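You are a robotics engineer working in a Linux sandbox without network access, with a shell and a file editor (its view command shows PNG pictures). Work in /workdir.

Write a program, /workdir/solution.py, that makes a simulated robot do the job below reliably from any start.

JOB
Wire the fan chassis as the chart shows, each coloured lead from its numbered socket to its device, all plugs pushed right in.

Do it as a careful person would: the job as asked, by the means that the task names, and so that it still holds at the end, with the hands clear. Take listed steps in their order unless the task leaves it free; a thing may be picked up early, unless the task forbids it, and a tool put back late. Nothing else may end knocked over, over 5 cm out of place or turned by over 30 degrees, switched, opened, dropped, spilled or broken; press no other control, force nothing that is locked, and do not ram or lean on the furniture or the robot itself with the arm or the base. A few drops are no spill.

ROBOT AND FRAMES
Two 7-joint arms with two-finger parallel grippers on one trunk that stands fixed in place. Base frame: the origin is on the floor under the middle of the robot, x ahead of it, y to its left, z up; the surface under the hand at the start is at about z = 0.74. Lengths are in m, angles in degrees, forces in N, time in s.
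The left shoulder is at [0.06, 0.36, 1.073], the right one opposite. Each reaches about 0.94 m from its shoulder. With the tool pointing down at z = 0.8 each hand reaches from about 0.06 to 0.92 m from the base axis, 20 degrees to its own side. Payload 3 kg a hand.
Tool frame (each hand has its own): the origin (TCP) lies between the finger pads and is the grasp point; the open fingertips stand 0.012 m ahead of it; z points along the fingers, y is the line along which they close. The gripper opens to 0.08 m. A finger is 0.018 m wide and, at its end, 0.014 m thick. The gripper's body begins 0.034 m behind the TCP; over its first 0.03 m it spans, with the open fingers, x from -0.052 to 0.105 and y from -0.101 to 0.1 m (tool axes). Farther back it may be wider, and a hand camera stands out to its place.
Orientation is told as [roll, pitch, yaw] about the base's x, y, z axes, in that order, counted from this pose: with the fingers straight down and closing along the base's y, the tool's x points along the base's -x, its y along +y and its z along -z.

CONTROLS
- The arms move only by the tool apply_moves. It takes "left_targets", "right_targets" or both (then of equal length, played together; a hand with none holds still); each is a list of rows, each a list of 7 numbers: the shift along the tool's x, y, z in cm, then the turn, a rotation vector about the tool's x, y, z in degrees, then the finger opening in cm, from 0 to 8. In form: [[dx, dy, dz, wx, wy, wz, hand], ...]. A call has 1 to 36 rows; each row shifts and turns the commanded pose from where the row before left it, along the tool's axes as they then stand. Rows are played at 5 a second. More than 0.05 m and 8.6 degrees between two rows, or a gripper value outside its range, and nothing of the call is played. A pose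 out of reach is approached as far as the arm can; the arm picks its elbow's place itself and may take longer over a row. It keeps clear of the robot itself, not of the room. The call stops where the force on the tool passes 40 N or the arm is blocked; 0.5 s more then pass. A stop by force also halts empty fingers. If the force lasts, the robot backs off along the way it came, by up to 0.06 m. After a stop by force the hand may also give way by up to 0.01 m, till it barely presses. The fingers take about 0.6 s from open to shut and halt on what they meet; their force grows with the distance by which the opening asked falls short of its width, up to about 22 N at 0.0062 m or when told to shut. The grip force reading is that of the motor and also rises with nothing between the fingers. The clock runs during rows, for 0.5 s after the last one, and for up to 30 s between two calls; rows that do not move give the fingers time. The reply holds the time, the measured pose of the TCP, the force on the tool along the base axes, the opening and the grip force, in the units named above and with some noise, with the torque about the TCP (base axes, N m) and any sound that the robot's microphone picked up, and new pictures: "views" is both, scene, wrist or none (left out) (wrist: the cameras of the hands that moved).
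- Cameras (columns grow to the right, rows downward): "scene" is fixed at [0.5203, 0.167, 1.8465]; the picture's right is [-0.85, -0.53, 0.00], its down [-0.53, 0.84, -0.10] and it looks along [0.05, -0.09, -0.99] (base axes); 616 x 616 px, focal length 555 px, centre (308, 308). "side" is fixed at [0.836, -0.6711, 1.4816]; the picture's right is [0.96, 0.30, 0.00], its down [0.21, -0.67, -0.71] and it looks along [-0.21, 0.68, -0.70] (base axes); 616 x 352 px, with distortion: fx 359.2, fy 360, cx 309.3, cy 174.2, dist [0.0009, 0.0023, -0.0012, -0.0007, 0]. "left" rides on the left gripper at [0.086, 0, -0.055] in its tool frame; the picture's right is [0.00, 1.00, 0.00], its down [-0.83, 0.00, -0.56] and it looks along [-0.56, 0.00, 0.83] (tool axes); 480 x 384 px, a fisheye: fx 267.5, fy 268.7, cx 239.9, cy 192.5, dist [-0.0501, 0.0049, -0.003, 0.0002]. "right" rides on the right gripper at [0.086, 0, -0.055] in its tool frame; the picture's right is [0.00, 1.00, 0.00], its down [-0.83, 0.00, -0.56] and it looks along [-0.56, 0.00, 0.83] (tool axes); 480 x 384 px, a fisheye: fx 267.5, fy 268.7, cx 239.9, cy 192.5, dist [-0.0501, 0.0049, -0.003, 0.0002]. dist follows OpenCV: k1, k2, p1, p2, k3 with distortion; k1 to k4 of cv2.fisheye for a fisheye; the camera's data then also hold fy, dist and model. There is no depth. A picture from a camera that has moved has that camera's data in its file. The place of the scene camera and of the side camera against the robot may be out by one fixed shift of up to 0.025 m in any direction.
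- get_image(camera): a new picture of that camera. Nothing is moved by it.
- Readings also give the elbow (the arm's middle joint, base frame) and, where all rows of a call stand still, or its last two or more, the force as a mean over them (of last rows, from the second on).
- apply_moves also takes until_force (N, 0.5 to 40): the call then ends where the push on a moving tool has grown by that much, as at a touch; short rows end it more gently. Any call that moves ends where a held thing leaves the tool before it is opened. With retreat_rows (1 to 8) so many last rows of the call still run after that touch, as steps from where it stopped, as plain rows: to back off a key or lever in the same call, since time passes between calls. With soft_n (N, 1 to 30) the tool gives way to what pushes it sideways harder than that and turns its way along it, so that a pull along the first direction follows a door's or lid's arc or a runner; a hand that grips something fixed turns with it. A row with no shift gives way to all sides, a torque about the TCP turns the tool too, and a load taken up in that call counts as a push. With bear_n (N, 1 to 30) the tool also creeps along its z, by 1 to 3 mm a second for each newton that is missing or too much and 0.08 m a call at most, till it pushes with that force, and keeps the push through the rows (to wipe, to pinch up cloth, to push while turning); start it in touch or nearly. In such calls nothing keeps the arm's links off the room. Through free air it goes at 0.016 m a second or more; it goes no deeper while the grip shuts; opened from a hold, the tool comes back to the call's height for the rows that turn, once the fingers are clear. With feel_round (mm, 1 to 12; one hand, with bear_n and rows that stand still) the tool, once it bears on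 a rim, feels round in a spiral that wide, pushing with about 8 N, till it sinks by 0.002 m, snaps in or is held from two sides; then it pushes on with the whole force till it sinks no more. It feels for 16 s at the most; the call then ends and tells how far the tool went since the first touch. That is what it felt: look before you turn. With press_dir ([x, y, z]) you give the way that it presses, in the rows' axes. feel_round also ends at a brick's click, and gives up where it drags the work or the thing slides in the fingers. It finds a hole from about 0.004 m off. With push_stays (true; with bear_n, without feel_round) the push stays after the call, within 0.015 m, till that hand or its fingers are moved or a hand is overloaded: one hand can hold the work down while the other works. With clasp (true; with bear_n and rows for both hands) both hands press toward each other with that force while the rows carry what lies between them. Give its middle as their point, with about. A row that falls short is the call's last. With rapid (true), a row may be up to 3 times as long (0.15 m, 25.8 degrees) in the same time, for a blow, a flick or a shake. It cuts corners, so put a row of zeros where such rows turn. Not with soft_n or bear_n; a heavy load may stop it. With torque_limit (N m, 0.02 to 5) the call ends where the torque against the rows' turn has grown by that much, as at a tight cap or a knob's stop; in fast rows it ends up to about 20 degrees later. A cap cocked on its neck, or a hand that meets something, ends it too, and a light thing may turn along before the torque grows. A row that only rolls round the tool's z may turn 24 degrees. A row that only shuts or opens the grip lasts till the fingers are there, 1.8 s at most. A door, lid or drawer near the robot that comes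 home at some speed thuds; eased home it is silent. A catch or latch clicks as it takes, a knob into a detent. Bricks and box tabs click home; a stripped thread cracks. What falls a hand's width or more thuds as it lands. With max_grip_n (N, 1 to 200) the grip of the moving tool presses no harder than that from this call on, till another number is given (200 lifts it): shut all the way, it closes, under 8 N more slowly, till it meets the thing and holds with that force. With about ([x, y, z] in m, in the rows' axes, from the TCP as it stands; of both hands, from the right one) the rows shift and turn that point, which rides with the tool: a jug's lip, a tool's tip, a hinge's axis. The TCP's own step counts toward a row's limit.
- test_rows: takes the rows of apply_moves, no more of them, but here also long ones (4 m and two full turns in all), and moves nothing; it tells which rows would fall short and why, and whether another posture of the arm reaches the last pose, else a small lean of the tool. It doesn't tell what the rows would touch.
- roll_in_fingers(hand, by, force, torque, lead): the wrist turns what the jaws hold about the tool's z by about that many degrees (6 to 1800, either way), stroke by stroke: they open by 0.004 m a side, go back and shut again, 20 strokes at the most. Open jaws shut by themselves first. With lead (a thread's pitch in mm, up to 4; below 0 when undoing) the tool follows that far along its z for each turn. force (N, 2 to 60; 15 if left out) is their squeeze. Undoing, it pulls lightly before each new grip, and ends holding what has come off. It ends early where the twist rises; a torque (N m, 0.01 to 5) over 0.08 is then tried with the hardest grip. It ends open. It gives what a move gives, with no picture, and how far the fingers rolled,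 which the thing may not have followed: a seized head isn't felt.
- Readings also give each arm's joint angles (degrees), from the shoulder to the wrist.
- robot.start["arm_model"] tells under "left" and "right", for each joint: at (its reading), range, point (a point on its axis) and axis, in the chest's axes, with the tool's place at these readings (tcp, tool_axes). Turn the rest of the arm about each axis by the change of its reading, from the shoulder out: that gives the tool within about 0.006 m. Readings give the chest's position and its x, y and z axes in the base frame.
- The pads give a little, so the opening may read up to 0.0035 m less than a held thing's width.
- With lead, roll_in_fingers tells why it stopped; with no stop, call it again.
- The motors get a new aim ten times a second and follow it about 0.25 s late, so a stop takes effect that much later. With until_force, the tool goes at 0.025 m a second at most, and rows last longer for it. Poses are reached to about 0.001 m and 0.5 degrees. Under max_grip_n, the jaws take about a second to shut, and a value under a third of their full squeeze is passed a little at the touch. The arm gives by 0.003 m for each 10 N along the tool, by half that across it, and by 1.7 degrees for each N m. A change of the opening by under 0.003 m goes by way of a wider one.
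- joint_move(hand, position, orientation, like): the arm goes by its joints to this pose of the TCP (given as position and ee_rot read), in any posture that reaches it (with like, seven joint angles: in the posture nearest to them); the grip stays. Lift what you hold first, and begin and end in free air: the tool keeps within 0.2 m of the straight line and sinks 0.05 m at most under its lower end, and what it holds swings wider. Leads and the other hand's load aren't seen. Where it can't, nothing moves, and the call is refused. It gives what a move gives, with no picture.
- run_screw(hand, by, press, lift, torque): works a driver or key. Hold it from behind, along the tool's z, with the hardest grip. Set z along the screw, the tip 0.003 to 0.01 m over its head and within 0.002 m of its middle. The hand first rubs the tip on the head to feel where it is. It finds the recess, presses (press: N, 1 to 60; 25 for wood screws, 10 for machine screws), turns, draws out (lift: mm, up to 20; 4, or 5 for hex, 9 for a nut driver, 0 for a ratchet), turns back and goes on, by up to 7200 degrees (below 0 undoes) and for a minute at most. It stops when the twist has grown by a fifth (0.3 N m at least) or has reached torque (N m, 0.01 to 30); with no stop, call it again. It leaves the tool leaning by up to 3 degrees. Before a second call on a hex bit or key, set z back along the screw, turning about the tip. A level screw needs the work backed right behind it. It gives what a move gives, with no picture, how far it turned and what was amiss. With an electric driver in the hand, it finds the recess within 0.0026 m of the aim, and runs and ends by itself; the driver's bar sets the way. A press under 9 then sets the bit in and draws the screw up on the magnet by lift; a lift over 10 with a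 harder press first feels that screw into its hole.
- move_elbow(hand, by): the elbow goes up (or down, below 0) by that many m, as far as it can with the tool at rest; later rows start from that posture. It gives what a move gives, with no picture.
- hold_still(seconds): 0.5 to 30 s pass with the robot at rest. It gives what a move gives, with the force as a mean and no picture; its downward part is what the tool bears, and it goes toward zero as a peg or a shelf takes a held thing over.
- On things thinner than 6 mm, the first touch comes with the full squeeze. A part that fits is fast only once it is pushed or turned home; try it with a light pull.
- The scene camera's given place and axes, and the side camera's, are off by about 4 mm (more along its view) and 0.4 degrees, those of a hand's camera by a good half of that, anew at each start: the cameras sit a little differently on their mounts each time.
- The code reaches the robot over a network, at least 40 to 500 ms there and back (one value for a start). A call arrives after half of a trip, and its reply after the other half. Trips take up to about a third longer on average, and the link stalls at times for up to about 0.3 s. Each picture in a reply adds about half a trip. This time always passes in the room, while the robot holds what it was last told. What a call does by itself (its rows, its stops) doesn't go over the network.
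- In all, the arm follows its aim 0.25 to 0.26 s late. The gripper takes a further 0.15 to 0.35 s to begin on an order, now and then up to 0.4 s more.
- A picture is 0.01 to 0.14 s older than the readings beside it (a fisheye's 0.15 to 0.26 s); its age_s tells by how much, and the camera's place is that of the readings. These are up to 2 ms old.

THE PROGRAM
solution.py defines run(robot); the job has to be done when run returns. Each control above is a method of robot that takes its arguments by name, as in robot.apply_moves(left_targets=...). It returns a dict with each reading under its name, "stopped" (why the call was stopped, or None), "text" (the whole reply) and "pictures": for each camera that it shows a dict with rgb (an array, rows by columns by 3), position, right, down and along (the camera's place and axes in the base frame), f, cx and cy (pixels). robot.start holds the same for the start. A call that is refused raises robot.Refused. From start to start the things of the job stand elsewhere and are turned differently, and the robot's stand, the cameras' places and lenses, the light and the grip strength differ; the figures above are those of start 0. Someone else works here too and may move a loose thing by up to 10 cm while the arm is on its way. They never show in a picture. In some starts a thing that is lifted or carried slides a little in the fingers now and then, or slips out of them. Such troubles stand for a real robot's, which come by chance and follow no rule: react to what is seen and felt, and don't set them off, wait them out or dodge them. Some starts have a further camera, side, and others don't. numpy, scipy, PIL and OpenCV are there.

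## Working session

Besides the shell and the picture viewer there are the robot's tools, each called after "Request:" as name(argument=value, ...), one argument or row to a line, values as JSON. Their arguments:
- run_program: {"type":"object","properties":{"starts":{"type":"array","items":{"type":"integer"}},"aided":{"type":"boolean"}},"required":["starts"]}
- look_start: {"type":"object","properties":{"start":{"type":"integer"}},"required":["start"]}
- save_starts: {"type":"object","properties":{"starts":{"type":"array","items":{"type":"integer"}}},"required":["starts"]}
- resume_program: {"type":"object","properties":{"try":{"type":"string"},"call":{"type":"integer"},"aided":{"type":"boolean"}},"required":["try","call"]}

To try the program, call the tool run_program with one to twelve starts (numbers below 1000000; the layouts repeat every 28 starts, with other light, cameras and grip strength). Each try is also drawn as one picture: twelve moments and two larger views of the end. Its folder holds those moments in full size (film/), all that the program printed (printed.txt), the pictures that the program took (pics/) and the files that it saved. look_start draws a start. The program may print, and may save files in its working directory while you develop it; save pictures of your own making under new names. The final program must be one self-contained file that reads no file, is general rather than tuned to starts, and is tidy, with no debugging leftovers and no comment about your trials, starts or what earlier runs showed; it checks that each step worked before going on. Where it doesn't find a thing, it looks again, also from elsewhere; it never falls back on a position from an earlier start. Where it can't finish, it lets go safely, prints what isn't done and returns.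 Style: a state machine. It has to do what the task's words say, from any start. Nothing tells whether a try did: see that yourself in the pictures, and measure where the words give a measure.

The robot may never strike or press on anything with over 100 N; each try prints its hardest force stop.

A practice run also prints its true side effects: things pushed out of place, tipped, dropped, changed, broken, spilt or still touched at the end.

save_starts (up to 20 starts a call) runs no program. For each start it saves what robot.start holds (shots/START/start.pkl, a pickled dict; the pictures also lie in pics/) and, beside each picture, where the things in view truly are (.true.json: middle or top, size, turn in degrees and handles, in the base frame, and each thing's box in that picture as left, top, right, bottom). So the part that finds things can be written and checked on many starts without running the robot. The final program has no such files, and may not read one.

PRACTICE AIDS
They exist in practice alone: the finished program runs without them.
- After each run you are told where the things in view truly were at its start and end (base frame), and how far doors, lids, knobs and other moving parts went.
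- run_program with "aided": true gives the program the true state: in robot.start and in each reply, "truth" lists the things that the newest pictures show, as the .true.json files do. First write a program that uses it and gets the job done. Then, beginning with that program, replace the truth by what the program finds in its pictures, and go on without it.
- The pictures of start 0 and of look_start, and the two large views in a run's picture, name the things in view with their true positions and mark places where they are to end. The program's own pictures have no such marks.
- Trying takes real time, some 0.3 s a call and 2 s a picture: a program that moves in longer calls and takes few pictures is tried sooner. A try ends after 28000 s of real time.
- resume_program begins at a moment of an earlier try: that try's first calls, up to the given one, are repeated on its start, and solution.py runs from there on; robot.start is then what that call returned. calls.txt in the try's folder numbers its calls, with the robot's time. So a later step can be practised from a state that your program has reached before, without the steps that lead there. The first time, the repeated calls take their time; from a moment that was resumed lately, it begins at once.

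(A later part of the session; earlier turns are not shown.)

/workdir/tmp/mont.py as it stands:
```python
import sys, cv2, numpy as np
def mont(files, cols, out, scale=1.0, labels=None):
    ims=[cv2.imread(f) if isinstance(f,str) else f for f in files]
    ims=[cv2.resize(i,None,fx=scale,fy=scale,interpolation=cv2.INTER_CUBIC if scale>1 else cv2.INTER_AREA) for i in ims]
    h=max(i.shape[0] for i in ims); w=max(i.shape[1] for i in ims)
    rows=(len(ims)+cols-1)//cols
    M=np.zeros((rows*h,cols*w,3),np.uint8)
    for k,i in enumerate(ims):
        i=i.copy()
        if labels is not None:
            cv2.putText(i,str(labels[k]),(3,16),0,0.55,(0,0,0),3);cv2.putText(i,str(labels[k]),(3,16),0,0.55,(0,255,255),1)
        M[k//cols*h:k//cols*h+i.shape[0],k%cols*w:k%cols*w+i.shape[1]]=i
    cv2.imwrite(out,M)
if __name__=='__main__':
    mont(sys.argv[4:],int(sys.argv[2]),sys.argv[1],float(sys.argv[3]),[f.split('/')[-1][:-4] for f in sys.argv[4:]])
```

View /workdir/tmp/sc0.png

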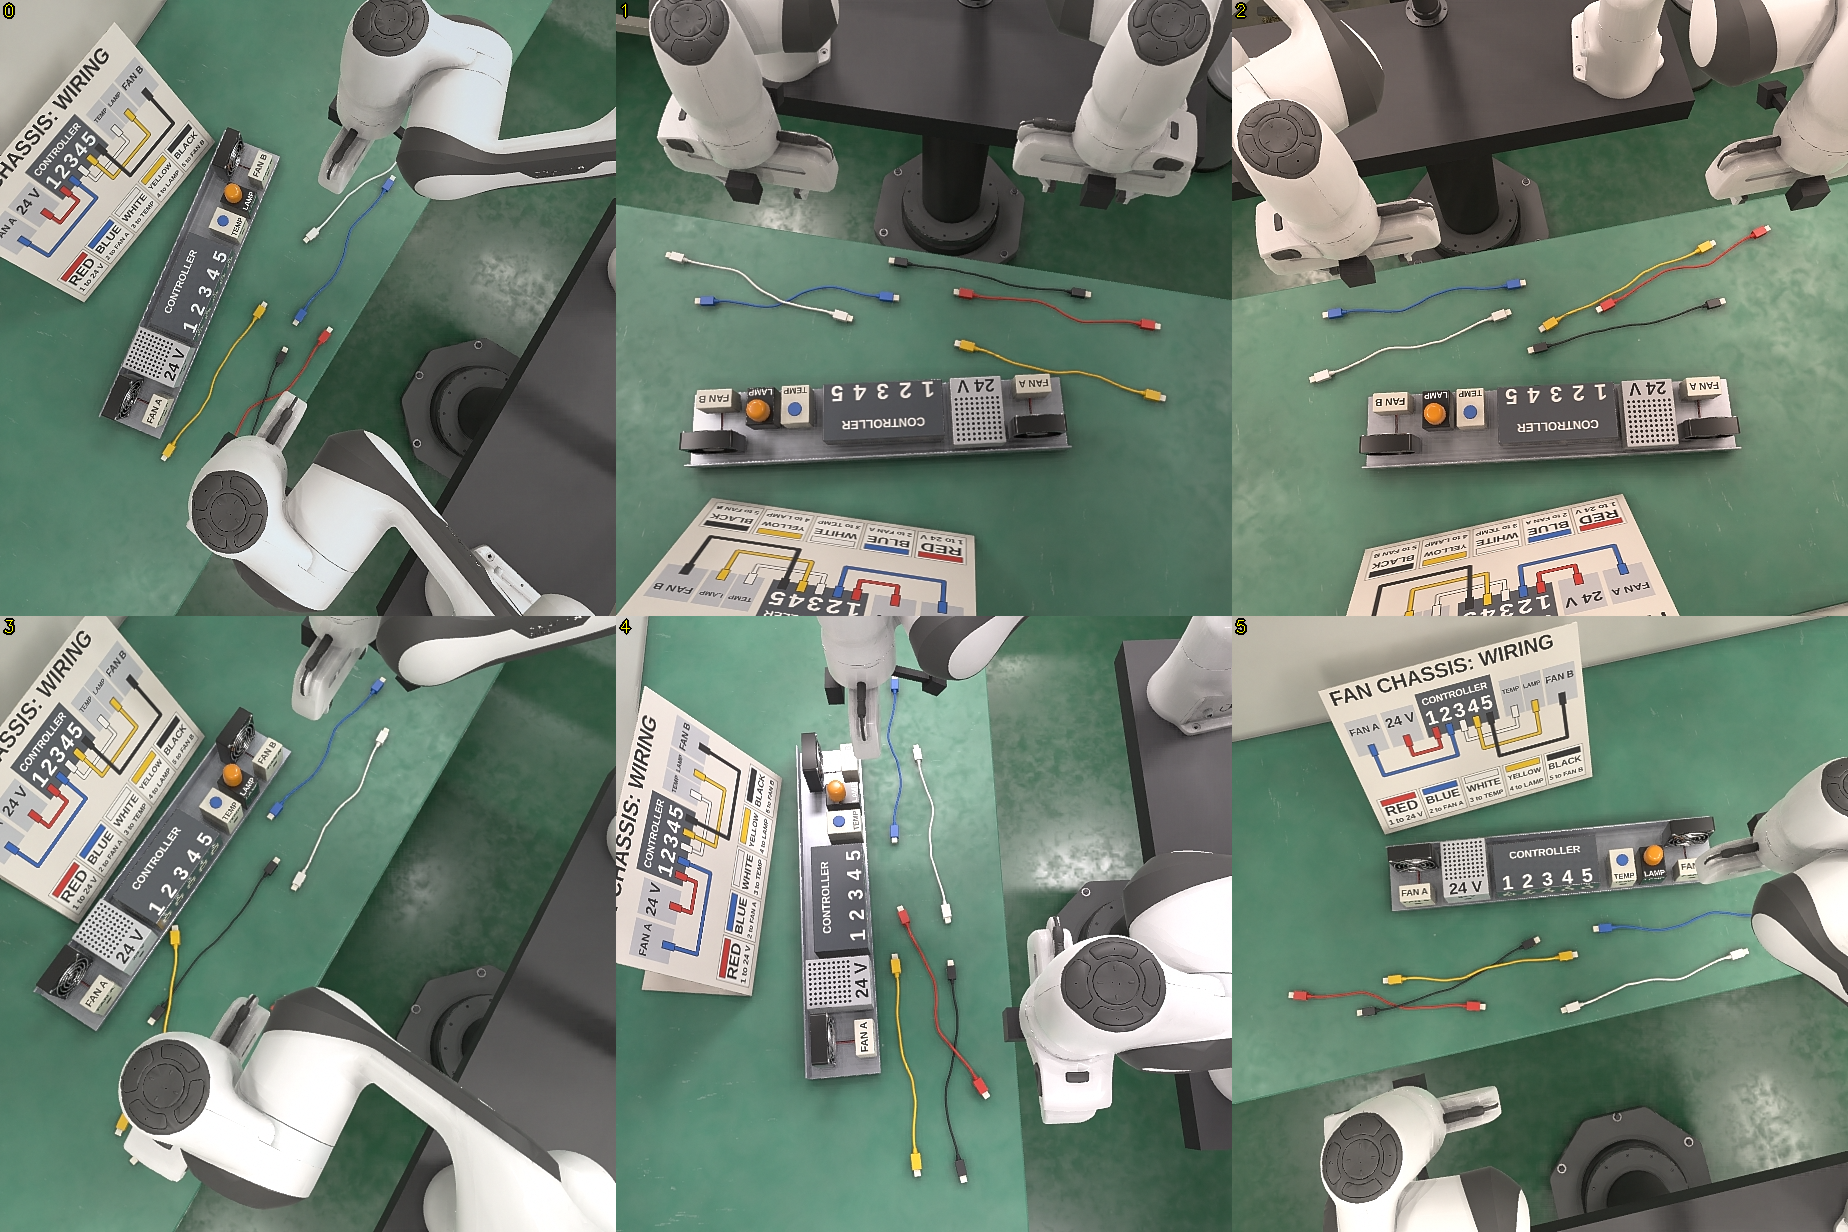

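View /workdir/tmp/sc6.png

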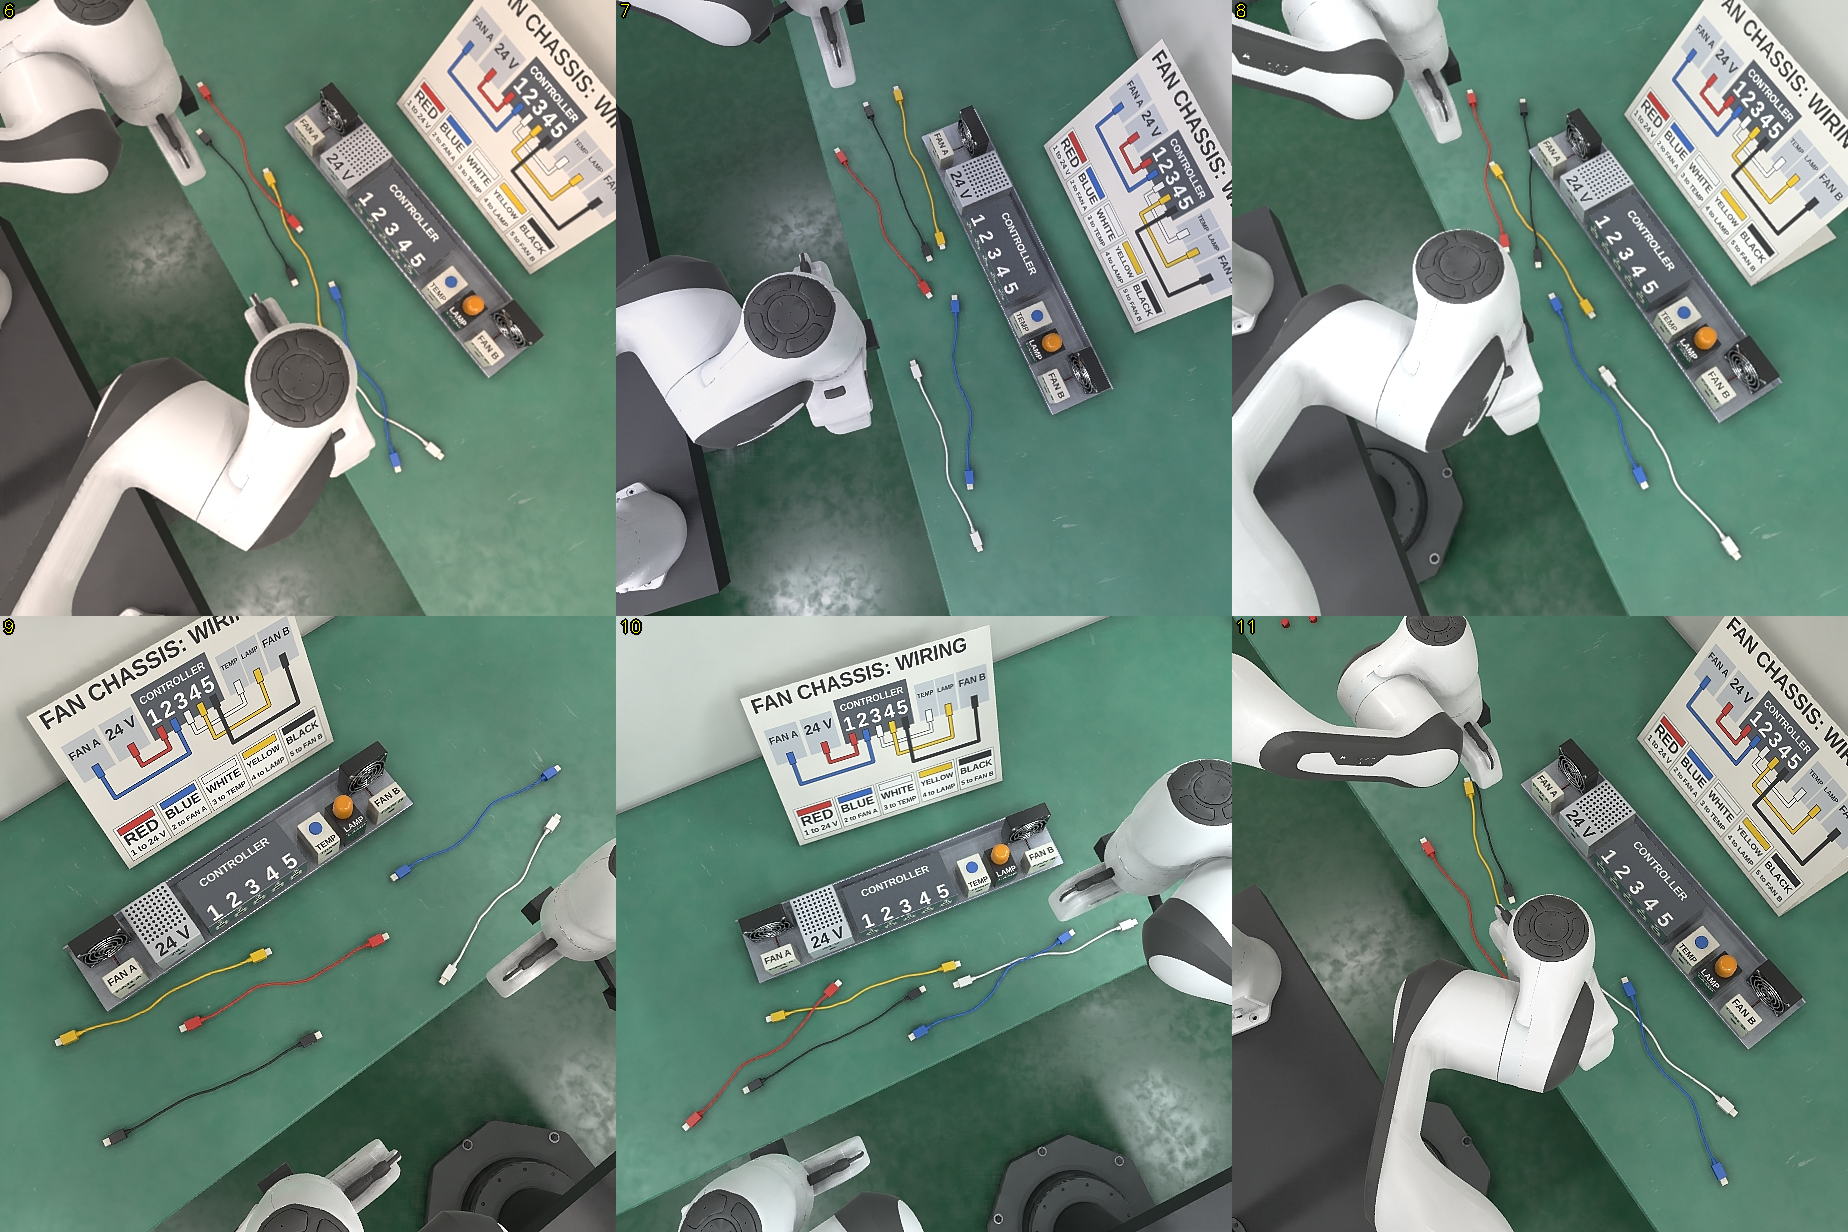

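View /workdir/tmp/sc12.png

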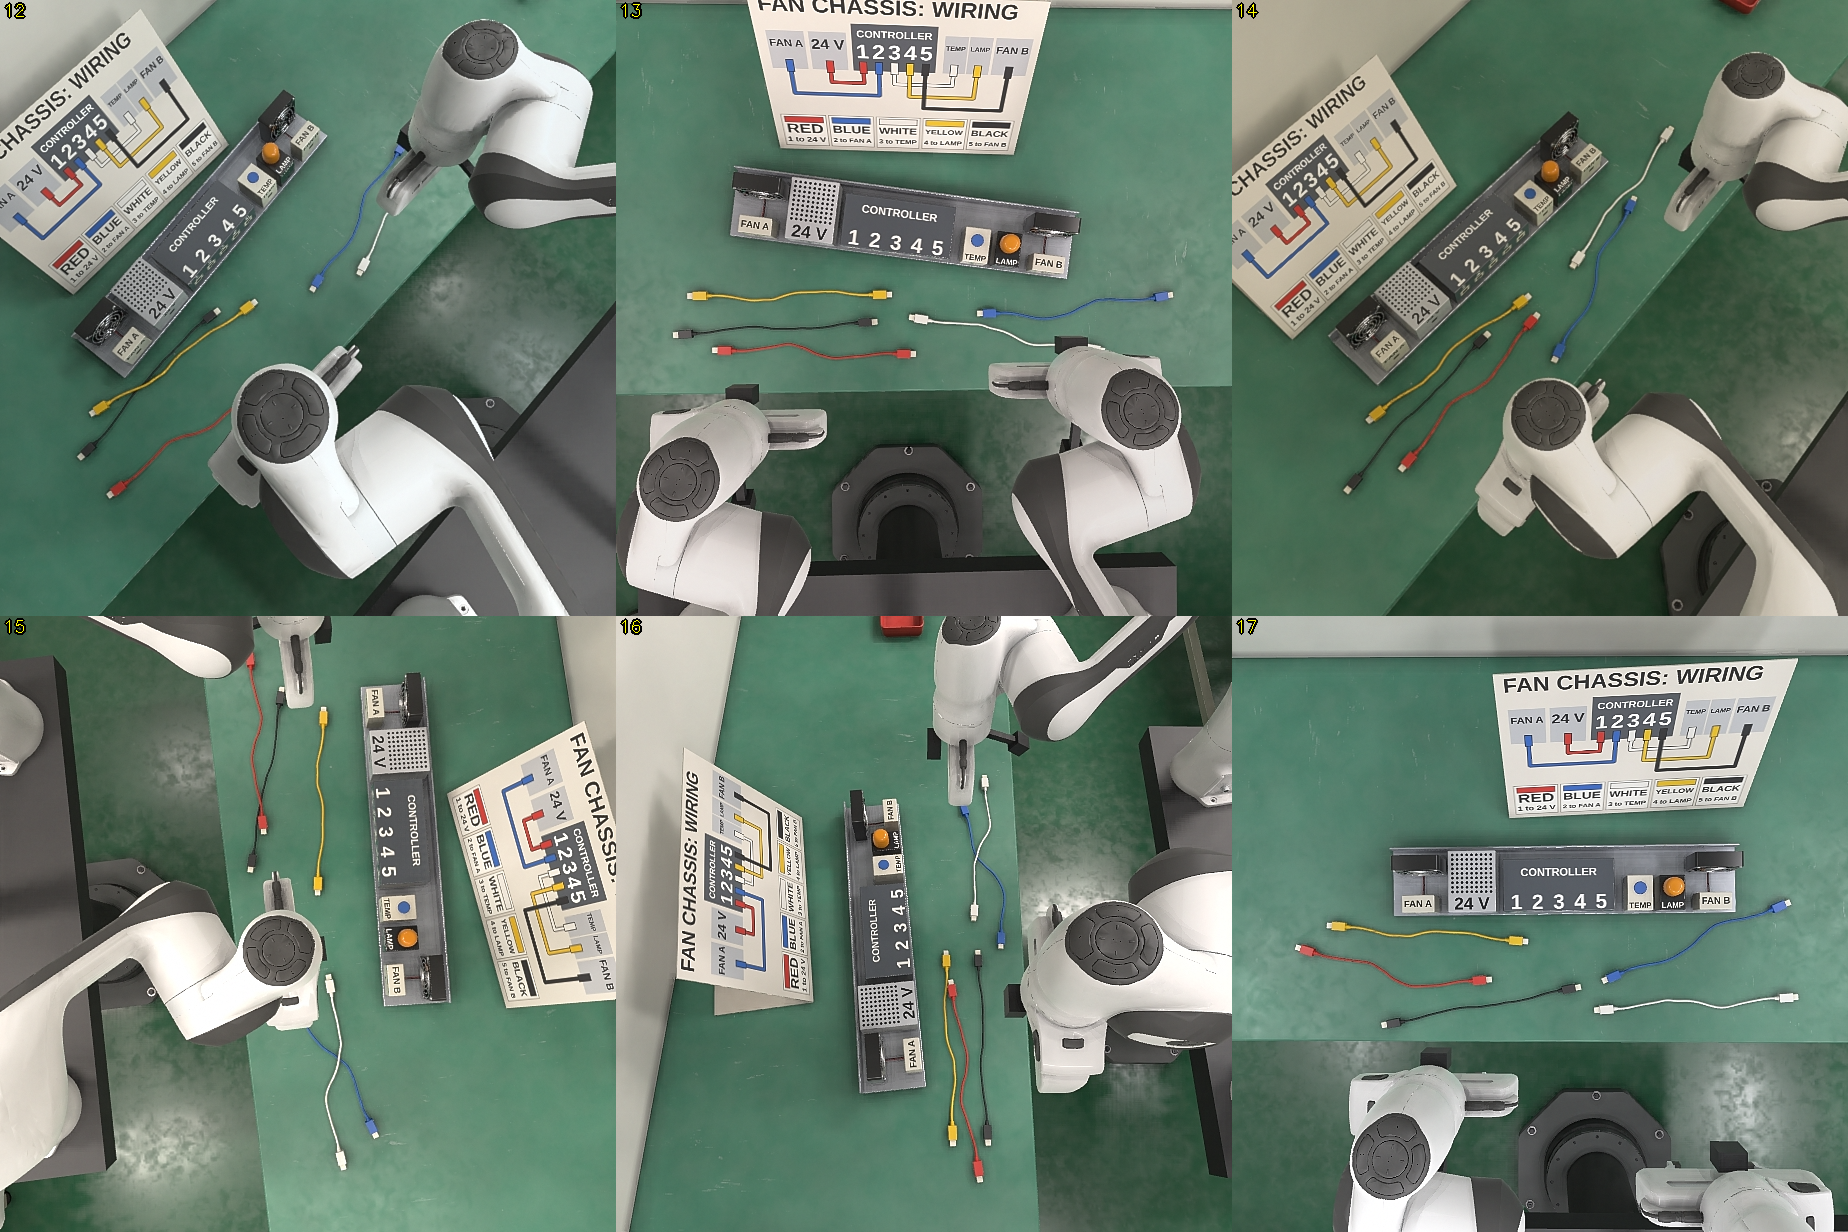

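View /workdir/tmp/sc18.png

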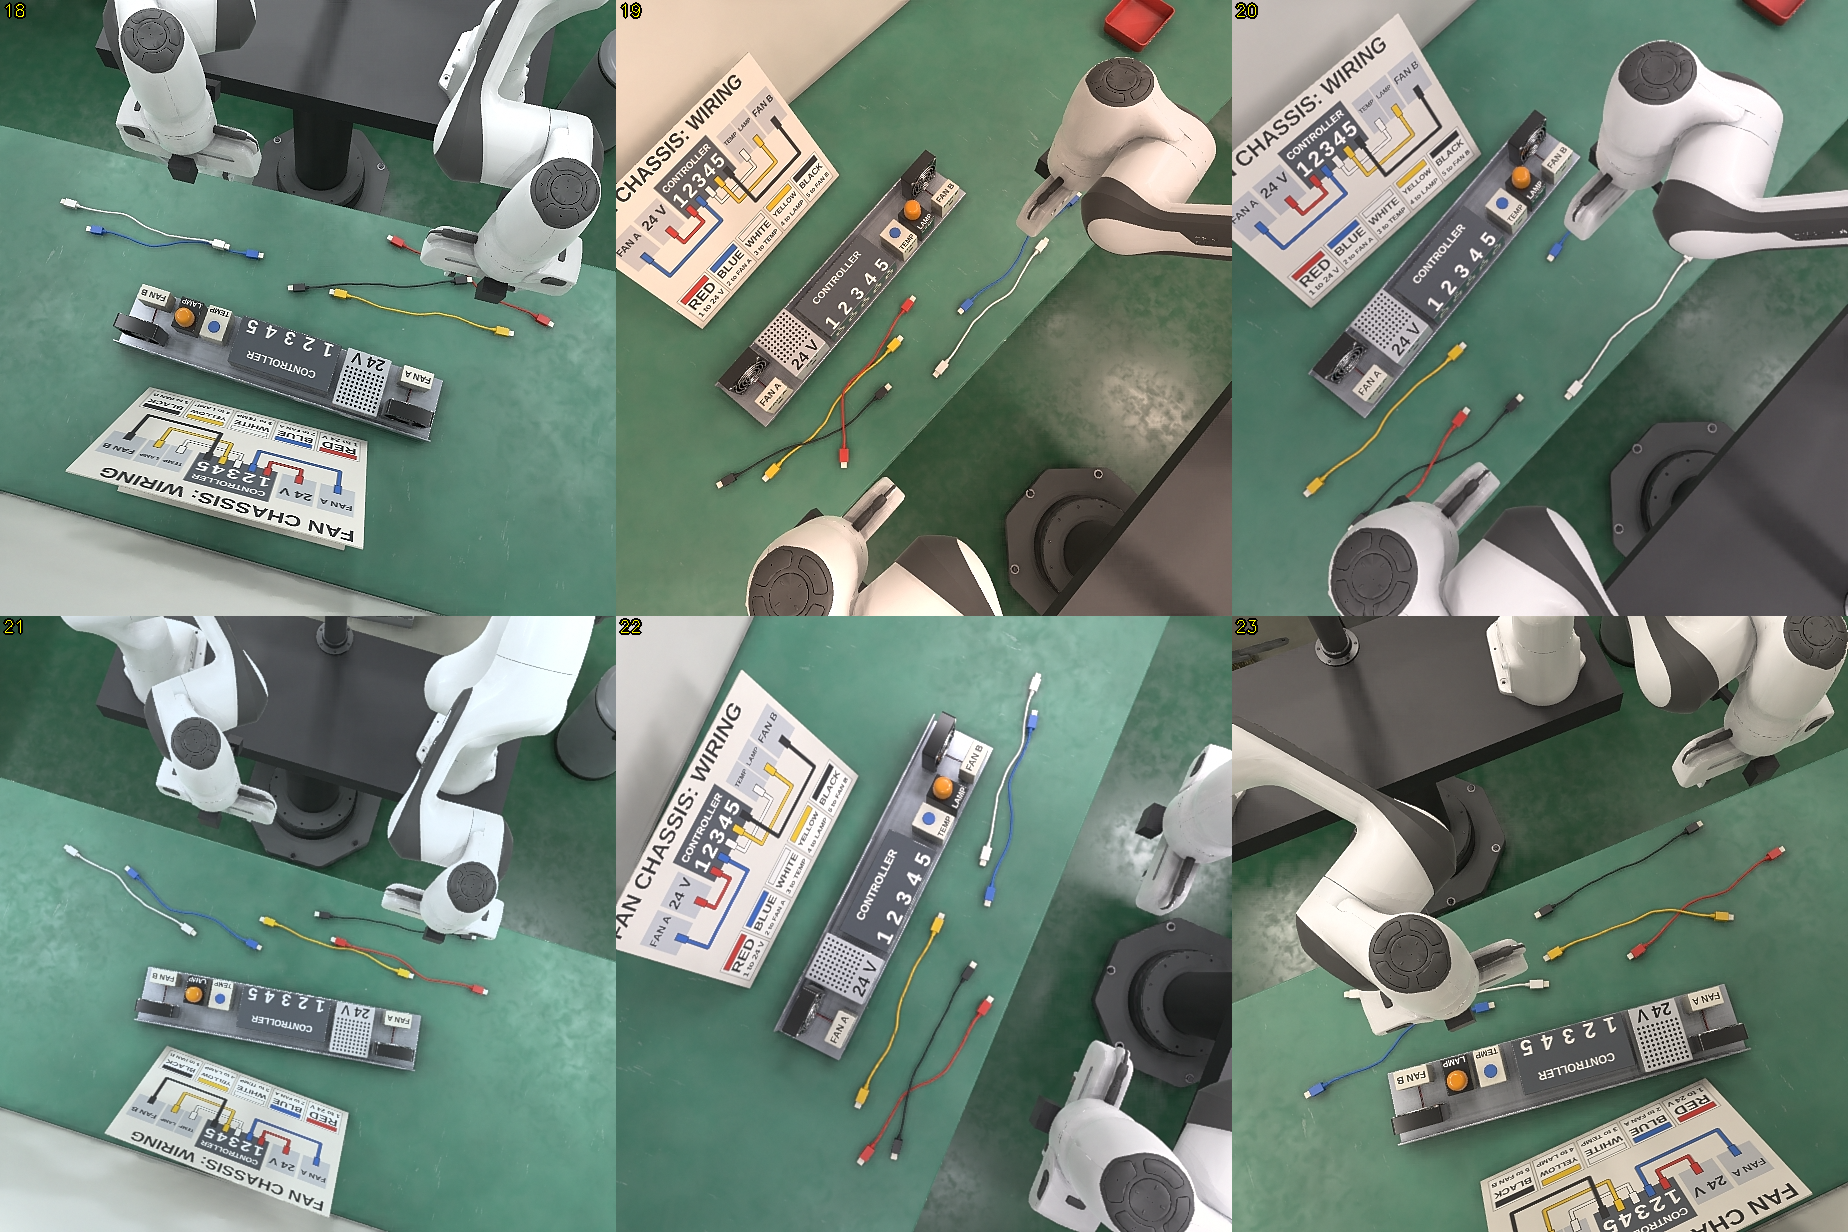

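View /workdir/tmp/sc24.png

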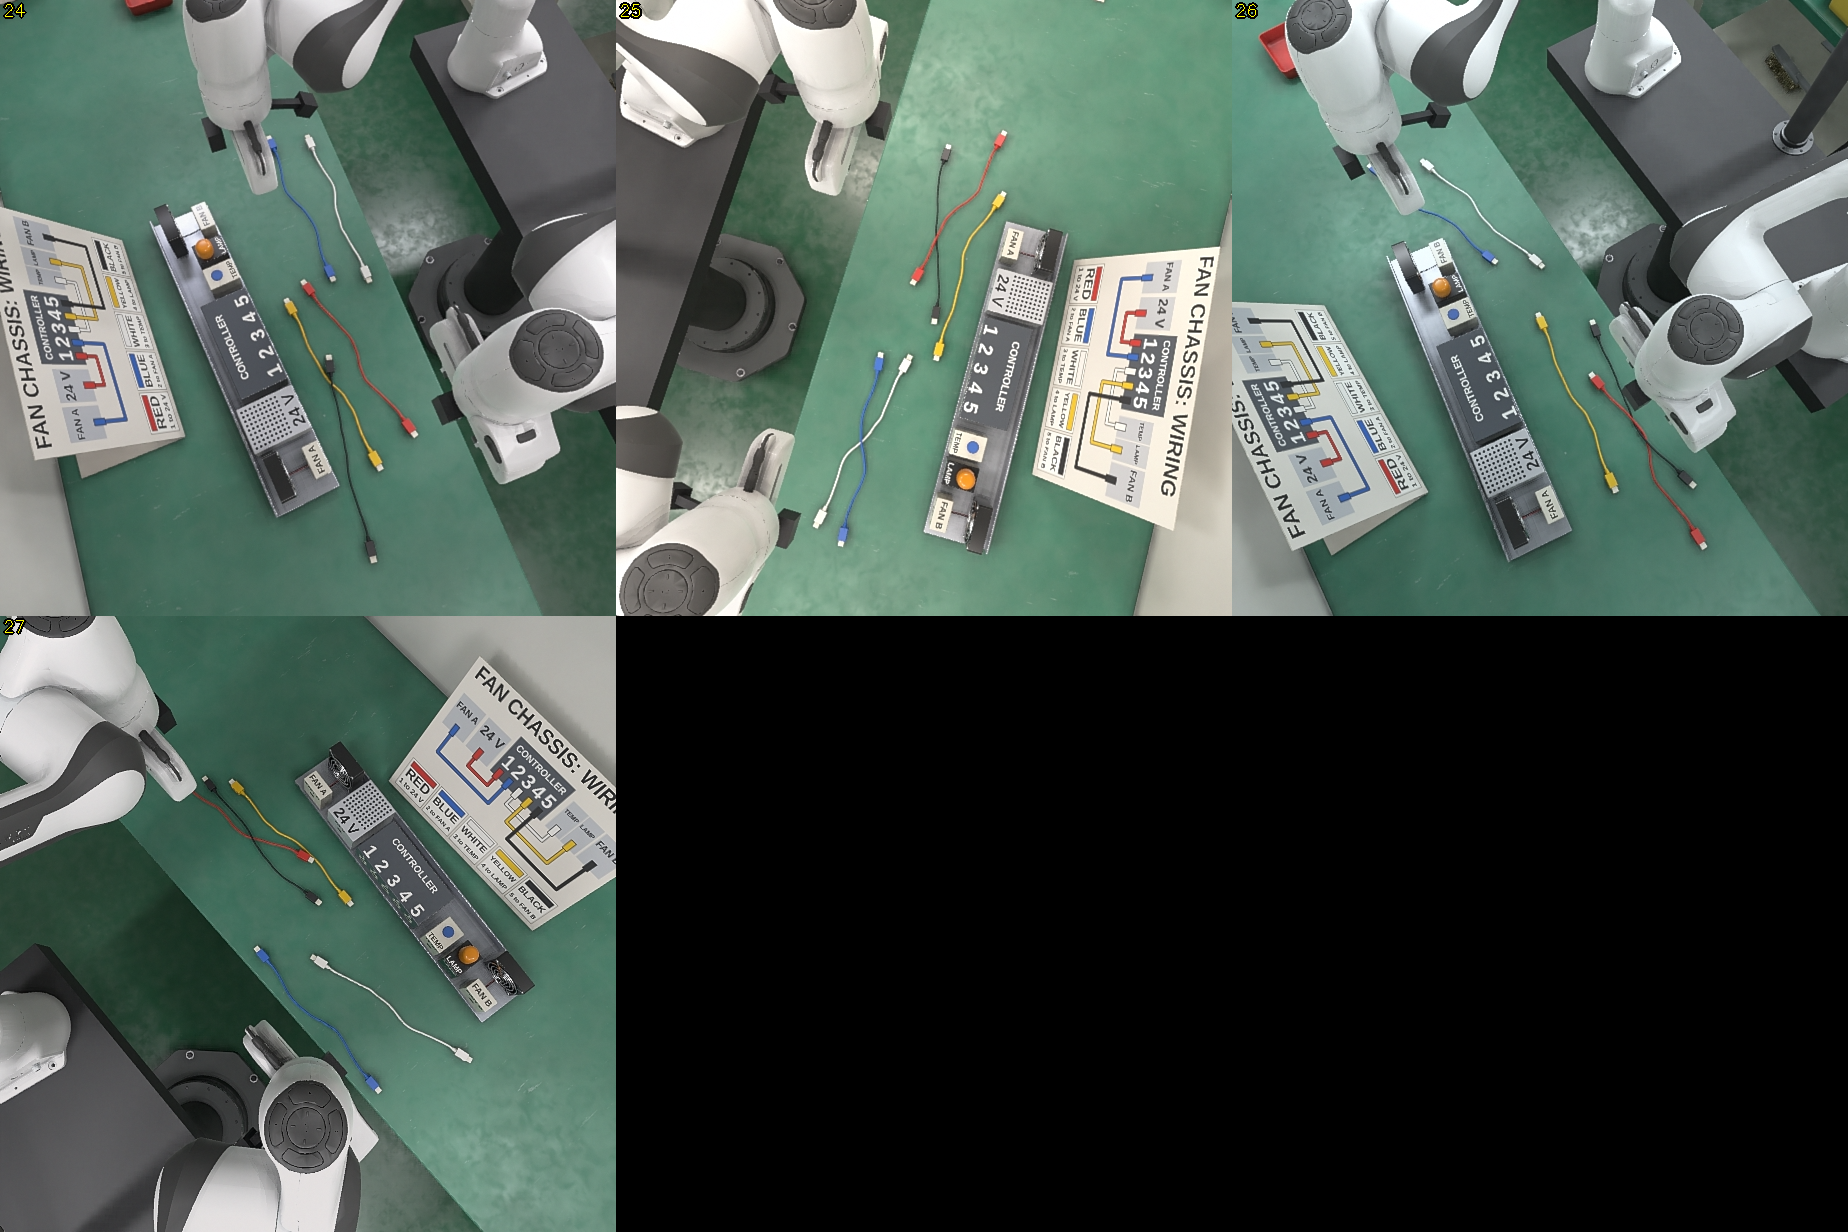

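```bash
cd /workdir; cat > tmp/base.py <<'E'
import numpy as np, cv2, pickle, json
from scipy.spatial.transform import Rotation as Rot
DOWN = np.diag([-1.0, 1.0, -1.0])
def tool_axes(yaw=0.0, pitch=0.0, roll=0.0):
    return Rot.from_euler('xyz', [roll, pitch, yaw], degrees=True).as_matrix() @ DOWN
class Arm:
    def __init__(s, robot, side):
        s.robot=robot; s.side=side; s.read(robot.start); s.sync(); s.grip=s.width*100
    def read(s, r):
        s.r=r
        s.p=np.array(r[s.side+'_position']); e=r[s.side+'_ee_rot']; s.R=tool_axes(e[2],e[1],e[0])
        s.f=np.array(r[s.side+'_wrist_force']); s.width=r[s.side+'_grip_width']
    def sync(s):
        s.cp=s.p.copy(); s.cR=s.R.copy()
    def rows(s,p,R,grip,step=0.03,turn=7.0,n=None):
        rv=Rot.from_matrix(s.cR.T@R).as_rotvec()
        n=n or max(1,int(np.ceil(max(np.linalg.norm(p-s.cp)/step,np.degrees(np.linalg.norm(rv))/turn))))
        d=(p-s.cp)/n; out=[]; Q=s.cR
        for i in range(n):
            out.append([*(Q.T@d*100),*np.degrees(rv/n),min(8.0,grip)])
            Q=Q@Rot.from_rotvec(rv/n).as_matrix()
        s.cp=np.array(p,float); s.cR=R
        return [[float(x) for x in r] for r in out]
    def go(s,p=None,R=None,grip=None,step=0.03,turn=7.0,n=None,still=0,**kw):
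        p=s.cp if p is None else np.array(p,float); R=s.cR if R is None else R
        if grip is not None: s.grip=grip
        rows=s.rows(p,R,s.grip,step,turn,n)+[[0,0,0,0,0,0,min(8,s.grip)]]*still
        for i in range(0,len(rows),36):
            r=s.robot.apply_moves(**{s.side+'_targets':rows[i:i+36]},**kw); s.read(r)
            if r['stopped']:
                print('STOP',r['stopped']); s.sync(); break
        return r
    def pic(s,cam=None):
        r=s.robot.get_image(camera=cam or s.side)
        return r
E
cat tmp/base.py > solution.py; cat >> solution.py <<'E'
def run(robot):
    import time
    L=Arm(robot,'left'); Rr=Arm(robot,'right')
    T=robot.start['truth']; print(T)
    things=T['things'] if isinstance(T,dict) else T
    ch=[t for t in things if t['name']=='fan chassis'][0]
    yaw=ch['yaw']+90; c=np.array(ch['centre']); 
    u=np.array([np.cos(np.radians(yaw)),np.sin(np.radians(yaw)),0]); v=np.array([-u[1],u[0],0])
    for A,ys in ((L,(0.26,0.17,0.08)),(Rr,(0.0,-0.1,-0.18,-0.26))):
        home=A.p.copy()
        for y in ys:
            p=c-0.09*u+y*v; p[2]=0.80
            A.go(p+[0,0,0.08],tool_axes(yaw,-12))
            r=A.go(p,tool_axes(yaw,-12),still=1); print(r['text'])
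            r=A.pic(); print(r['text']); print([ (t['name'],t['centre']) for t in r['truth']])
        A.go(home,tool_axes())
    pl=[t for t in things if t['name']=='yellow plug'][1]
    for yw in (-90,0):
        L.go(np.array(pl['centre'])+[0,0,0.12],tool_axes(yw))
        L.go(np.array(pl['centre'])+[-0.02,0,0.045],tool_axes(yw),still=1); L.pic()
        L.go(np.array(pl['centre'])+[0,0,0.12],tool_axes(yw))
E
```

```text
(no output)
```

Request:
run_program(
  starts=[0],
  aided=true,
)

```text
start 0: the program ran to its end; ended at 50 s after 31 calls; force stops 0; side effects: none; picture: runs/003_start0/film.png
truly, at the start (base frame, m): red lead middle [0.56, 0.247, 0.743]; red plug middle [0.577, 0.404, 0.746], turned 2.0 degrees; red plug middle [0.534, 0.089, 0.746], turned 175.0 degrees; blue lead middle [0.592, -0.08, 0.743]; blue plug middle [0.597, 0.08, 0.746], turned -2.0 degrees; blue plug middle [0.586, -0.241, 0.746], turned 178.0 degrees; white lead middle [0.623, -0.228, 0.743]; white plug middle [0.664, -0.072, 0.746], turned -14.0 degrees; white plug middle [0.583, -0.384, 0.746], turned 165.0 degrees; yellow lead middle [0.672, 0.276, 0.743]; yellow plug middle [0.675, 0.437, 0.746], turned -1.0 degrees; yellow plug middle [0.67, 0.115, 0.746], turned 179.0 degrees; black lead middle [0.557, 0.328, 0.744]; black plug middle [0.535, 0.487, 0.746], turned 0.0 degrees; black plug middle [0.586, 0.169, 0.746], turned -175.0 degrees; fan chassis middle [0.811, 0.137, 0.787], turned -80.0 degrees
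truly, at the end (base frame, m): red lead middle [0.56, 0.247, 0.743]; red plug middle [0.577, 0.404, 0.746], turned 2.0 degrees; red plug middle [0.534, 0.089, 0.746], turned 175.0 degrees; blue lead middle [0.592, -0.08, 0.743]; blue plug middle [0.597, 0.08, 0.746], turned -2.0 degrees; blue plug middle [0.586, -0.241, 0.746], turned 178.0 degrees; white lead middle [0.623, -0.228, 0.743]; white plug middle [0.664, -0.072, 0.746], turned -14.0 degrees; white plug middle [0.583, -0.384, 0.746], turned 165.0 degrees; yellow lead middle [0.672, 0.276, 0.743]; yellow plug middle [0.675, 0.437, 0.746], turned -1.0 degrees; yellow plug middle [0.67, 0.115, 0.746], turned 179.0 degrees; black lead middle [0.557, 0.328, 0.744]; black plug middle [0.535, 0.487, 0.746], turned 0.0 degrees; black plug middle [0.586, 0.169, 0.746], turned -175.0 degrees; fan chassis middle [0.811, 0.137, 0.787], turned -80.0 degrees
_elbow: [0.063, 0.3611, 1.4013]
right_position: [0.7523, -0.0541, 0.7995]
right_ee_rot: [0.1, -12.1, 9.8]
right_wrist_force: [0.1, 0.5, 0.5]
right_ft_torque: [-0.01, 0.01, 0.0]
right_grip_width: 0.08
right_grasp_force: 0.2
right_joint angles: [20.3, 52.6, 4.7, 82.9, -11.6, 33.3, 22.0]
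right_elbow: [0.3399, -0.2491, 1.2019]
right joints allow a turn about the tool's z of: [120.0, -250.0]
chest position: [0.0001, 0.0, 1.073]
chest axes: [[1.0, 0.0, 0.0], [0.0, 1.0, 0.0], [0.0, 0.0, 1.0]]
taken
[('red lead', [0.56, 0.247, 0.743]), ('red plug', [0.577, 0.404, 0.746]), ('red plug', [0.534, 0.089, 0.746]), ('blue lead', [0.592, -0.08, 0.743]), ('blue plug', [0.597, 0.08, 0.746]), ('blue plug', [0.586, -0.241, 0.746]), ('white lead', [0.623, -0.228, 0.743]), ('white plug', [0.664, -0.072, 0.746]), ('white plug', [0.583, -0.384, 0.746]), ('yellow lead', [0.672, 0.276, 0.743]), ('yellow plug', [0.675, 0.437, 0.746]), ('yellow plug', [0.67, 0.115, 0.746]), ('black lead', [0.557, 0.328, 0.744]), ('black plug', [0.535, 0.487, 0.746]), ('black plug', [0.586, 0.169, 0.746]), ('fan chassis', [0.811, 0.137, 0.787])]
clock: 32.9
left_position: [0.5197, 0.2997, 1.0675]
left_ee_rot: [0.0, -0.1, 0.1]
left_wrist_force: [-0.4, 0.1, 0.5]
left_ft_torque: [0.01, -0.01, 0.0]
left_grip_width: 0.0801
left_grasp_force: 0.2
left_joint angles: [9.1, -14.1, -1.5, 134.8, -0.5, 59.2, 7.9]
left_elbow: [0.063, 0.3611, 1.4013]
right_position: [0.7694, -0.1333, 0.799]
right_ee_rot: [0.1, -12.1, 9.8]
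right_wrist_force: [0.5, 0.5, 0.8]
right_ft_torque: [0.04, 0.03, -0.01]
right_grip_width: 0.08
right_grasp_force: 0.1
right_joint angles: [13.4, 50.5, 5.1, 87.1, -10.2, 30.9, 14.8]
right_elbow: [0.3472, -0.2817, 1.2102]
right joints allow a turn about the tool's z of: [130.0, -250.0]
chest position: [0.0001, 0.0, 1.073]
chest axes: [[1.0, 0.0, 0.0], [0.0, 1.0, 0.0], [0.0, 0.0, 1.0]]
taken
[('red lead', [0.56, 0.247, 0.743]), ('red plug', [0.577, 0.404, 0.746]), ('red plug', [0.534, 0.089, 0.746]), ('blue lead', [0.592, -0.08, 0.743]), ('blue plug', [0.597, 0.08, 0.746]), ('blue plug', [0.586, -0.241, 0.746]), ('white lead', [0.623, -0.228, 0.743]), ('white plug', [0.664, -0.072, 0.746]), ('white plug', [0.583, -0.384, 0.746]), ('yellow lead', [0.672, 0.276, 0.743]), ('yellow plug', [0.675, 0.437, 0.746]), ('yellow plug', [0.67, 0.115, 0.746]), ('black lead', [0.557, 0.328, 0.744]), ('black plug', [0.535, 0.487, 0.746]), ('black plug', [0.586, 0.169, 0.746]), ('fan chassis', [0.811, 0.137, 0.787])]
```

```bash
cd /workdir; ls -R runs/003_start0 | head -70; cat runs/003_start0/calls.txt | cut -c1-150 | head -10; python3 tmp/mont.py tmp/m.png 2 2 $(ls runs/003_start0/pics/0[0-9][1-9]*_left.png | head -4)
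```

```text
runs/003_start0:
calls.txt
film
film.png
pics
printed.txt
solution.py

runs/003_start0/film:
00_0s.png
01_7s.png
02_13s.png
03_13s.png
04_20s.png
05_25s.png
06_31s.png
07_36s.png
08_41s.png
09_41s.png
10_47s.png
11_50s.png

runs/003_start0/pics:
000_left.json
000_left.png
000_right.json
000_right.png
000_scene.json
000_scene.png
000_side.json
000_side.png
003_left.json
003_left.png
007_left.json
007_left.png
011_left.json
011_left.png
016_right.json
016_right.png
020_right.json
020_right.png
023_right.json
023_right.png
027_right.json
027_right.png
033_left.json
033_left.png
038_left.json
038_left.png
1 2.9 s apply_moves
2 4.6 s apply_moves
3 4.9 s get_image
4 7.0 s apply_moves
5 8.6 s apply_moves
6 8.9 s get_image
7 10.9 s apply_moves
8 12.5 s apply_moves
9 12.8 s get_image
10 16.2 s apply_moves
```

View /workdir/tmp/m.png

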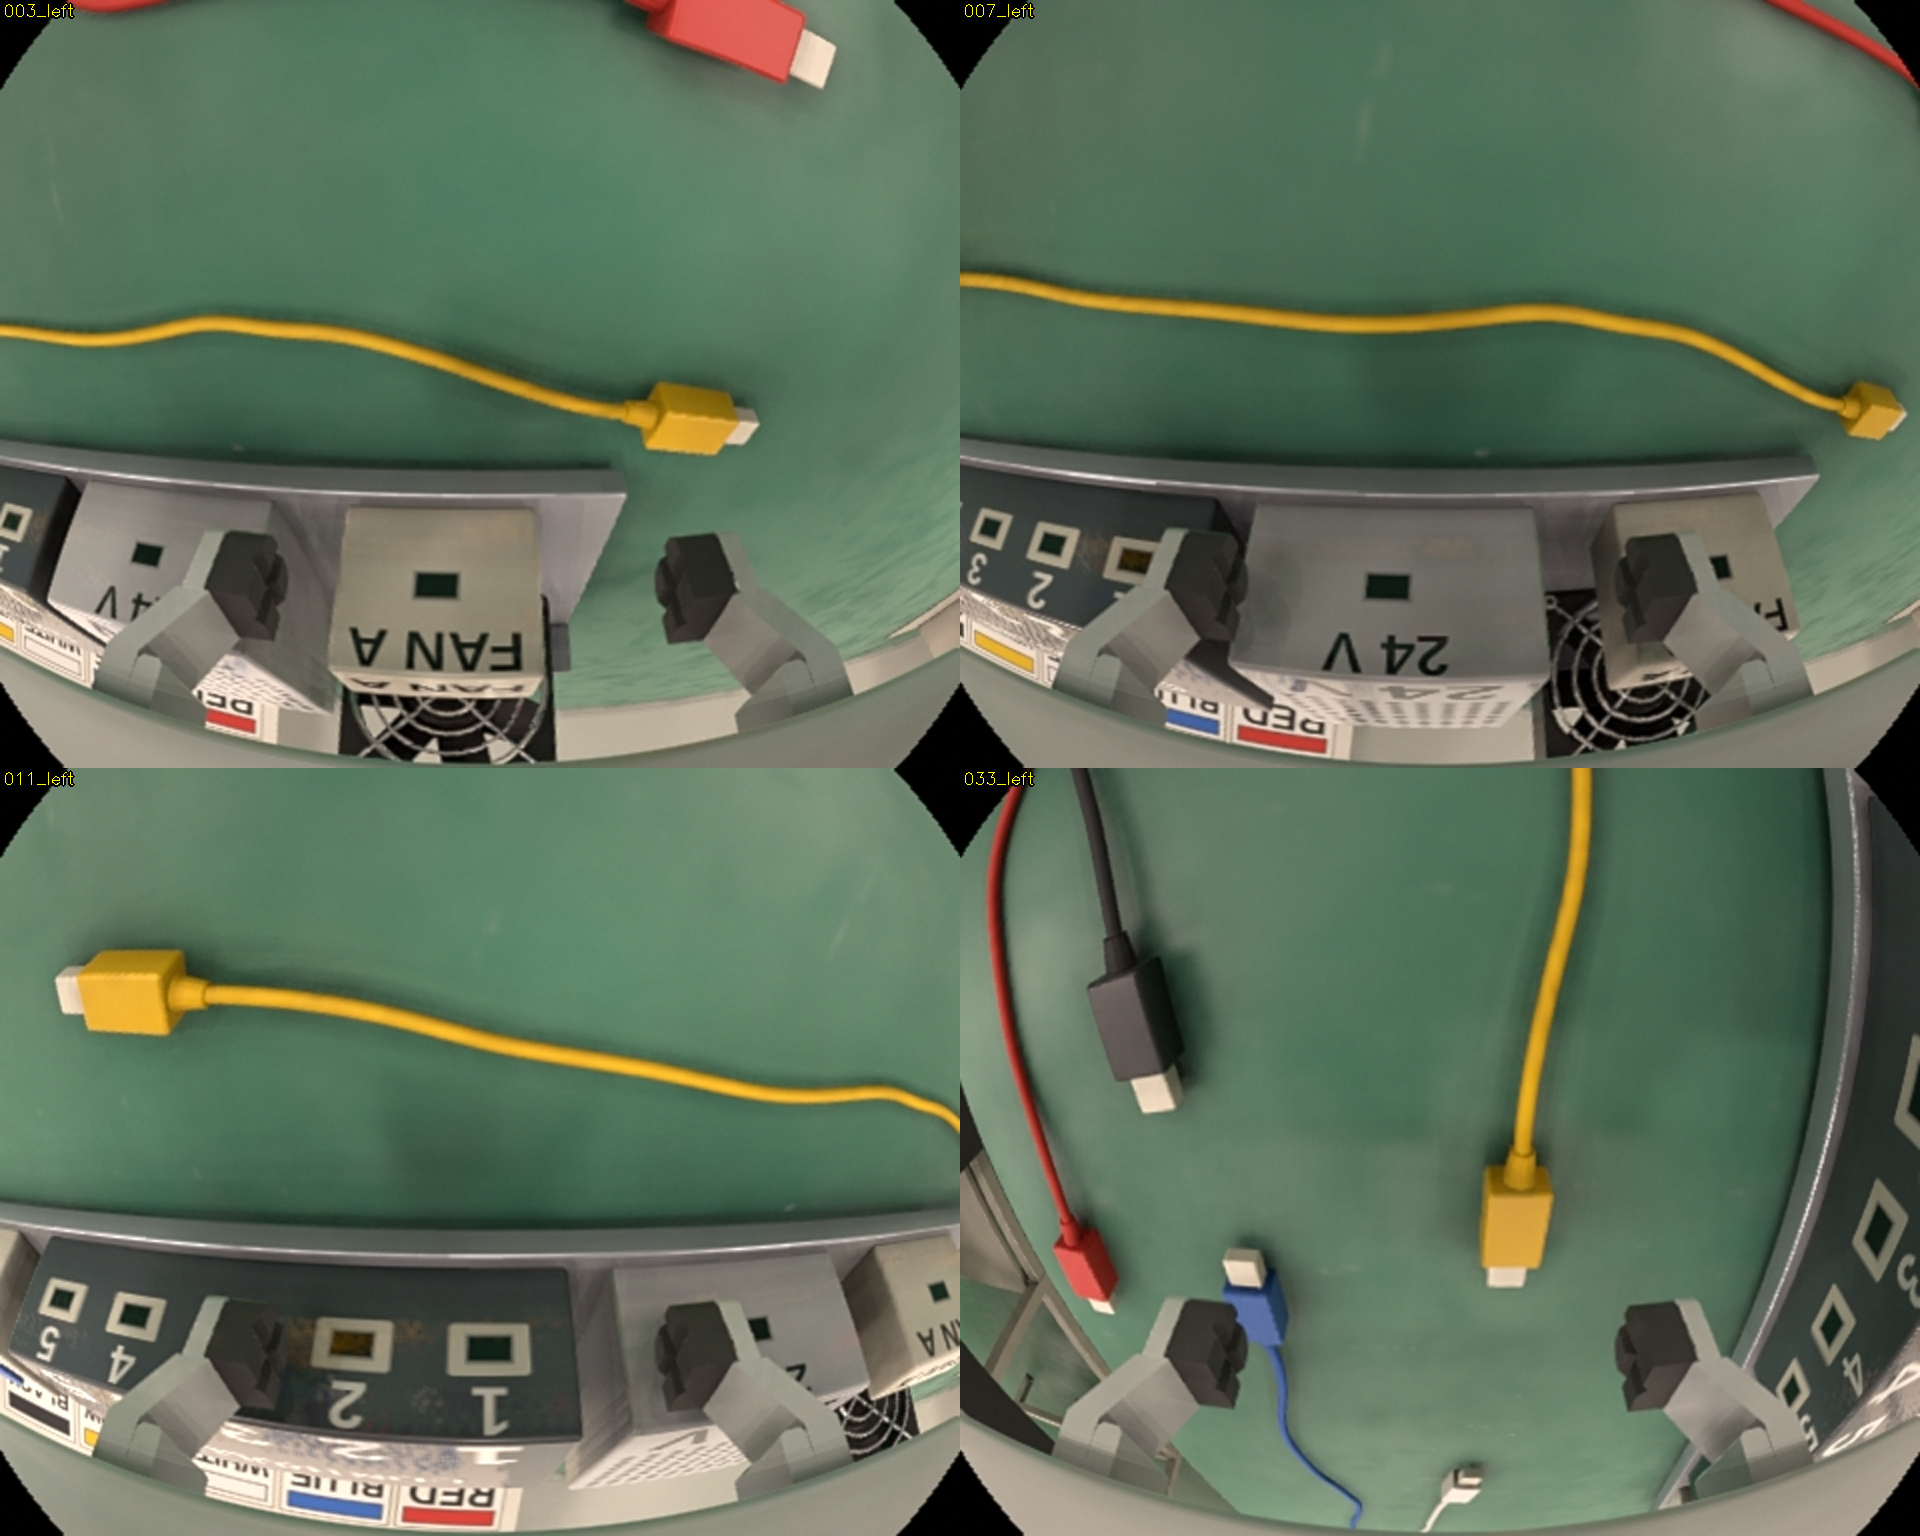

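```bash
cd /workdir; python3 tmp/mont.py tmp/m.png 2 2 runs/003_start0/pics/0{16,20,23}_right.png runs/003_start0/pics/038_left.png; head -c 1500 runs/003_start0/printed.txt | tail -c 300; grep -a "allow" runs/003_start0/printed.txt
```

```text
 'tilt': 90, 'foot_top_z': [0.74, 0.752]}, {'name': 'white plug', 'centre': [0.583, -0.384, 0.746], 'size': [0.015, 0.012, 0.042], 'yaw': 165.0, 'tilt': 90, 'foot_top_z': [0.74, 0.752]}, {'name': 'yellow lead', 'centre': [0.672, 0.276, 0.743], 'corners': [[0.67, 0.135, 0.746], [0.674, 0.417, 0.746],left joints allow a turn about the tool's z of: [260.0, -150.0]
left joints allow a turn about the tool's z of: [270.0, -140.0]
left joints allow a turn about the tool's z of: [270.0, -130.0]
right joints allow a turn about the tool's z of: [100.0, -250.0]
right joints allow a turn about the tool's z of: [110.0, -250.0]
right joints allow a turn about the tool's z of: [120.0, -250.0]
right joints allow a turn about the tool's z of: [130.0, -250.0]
```

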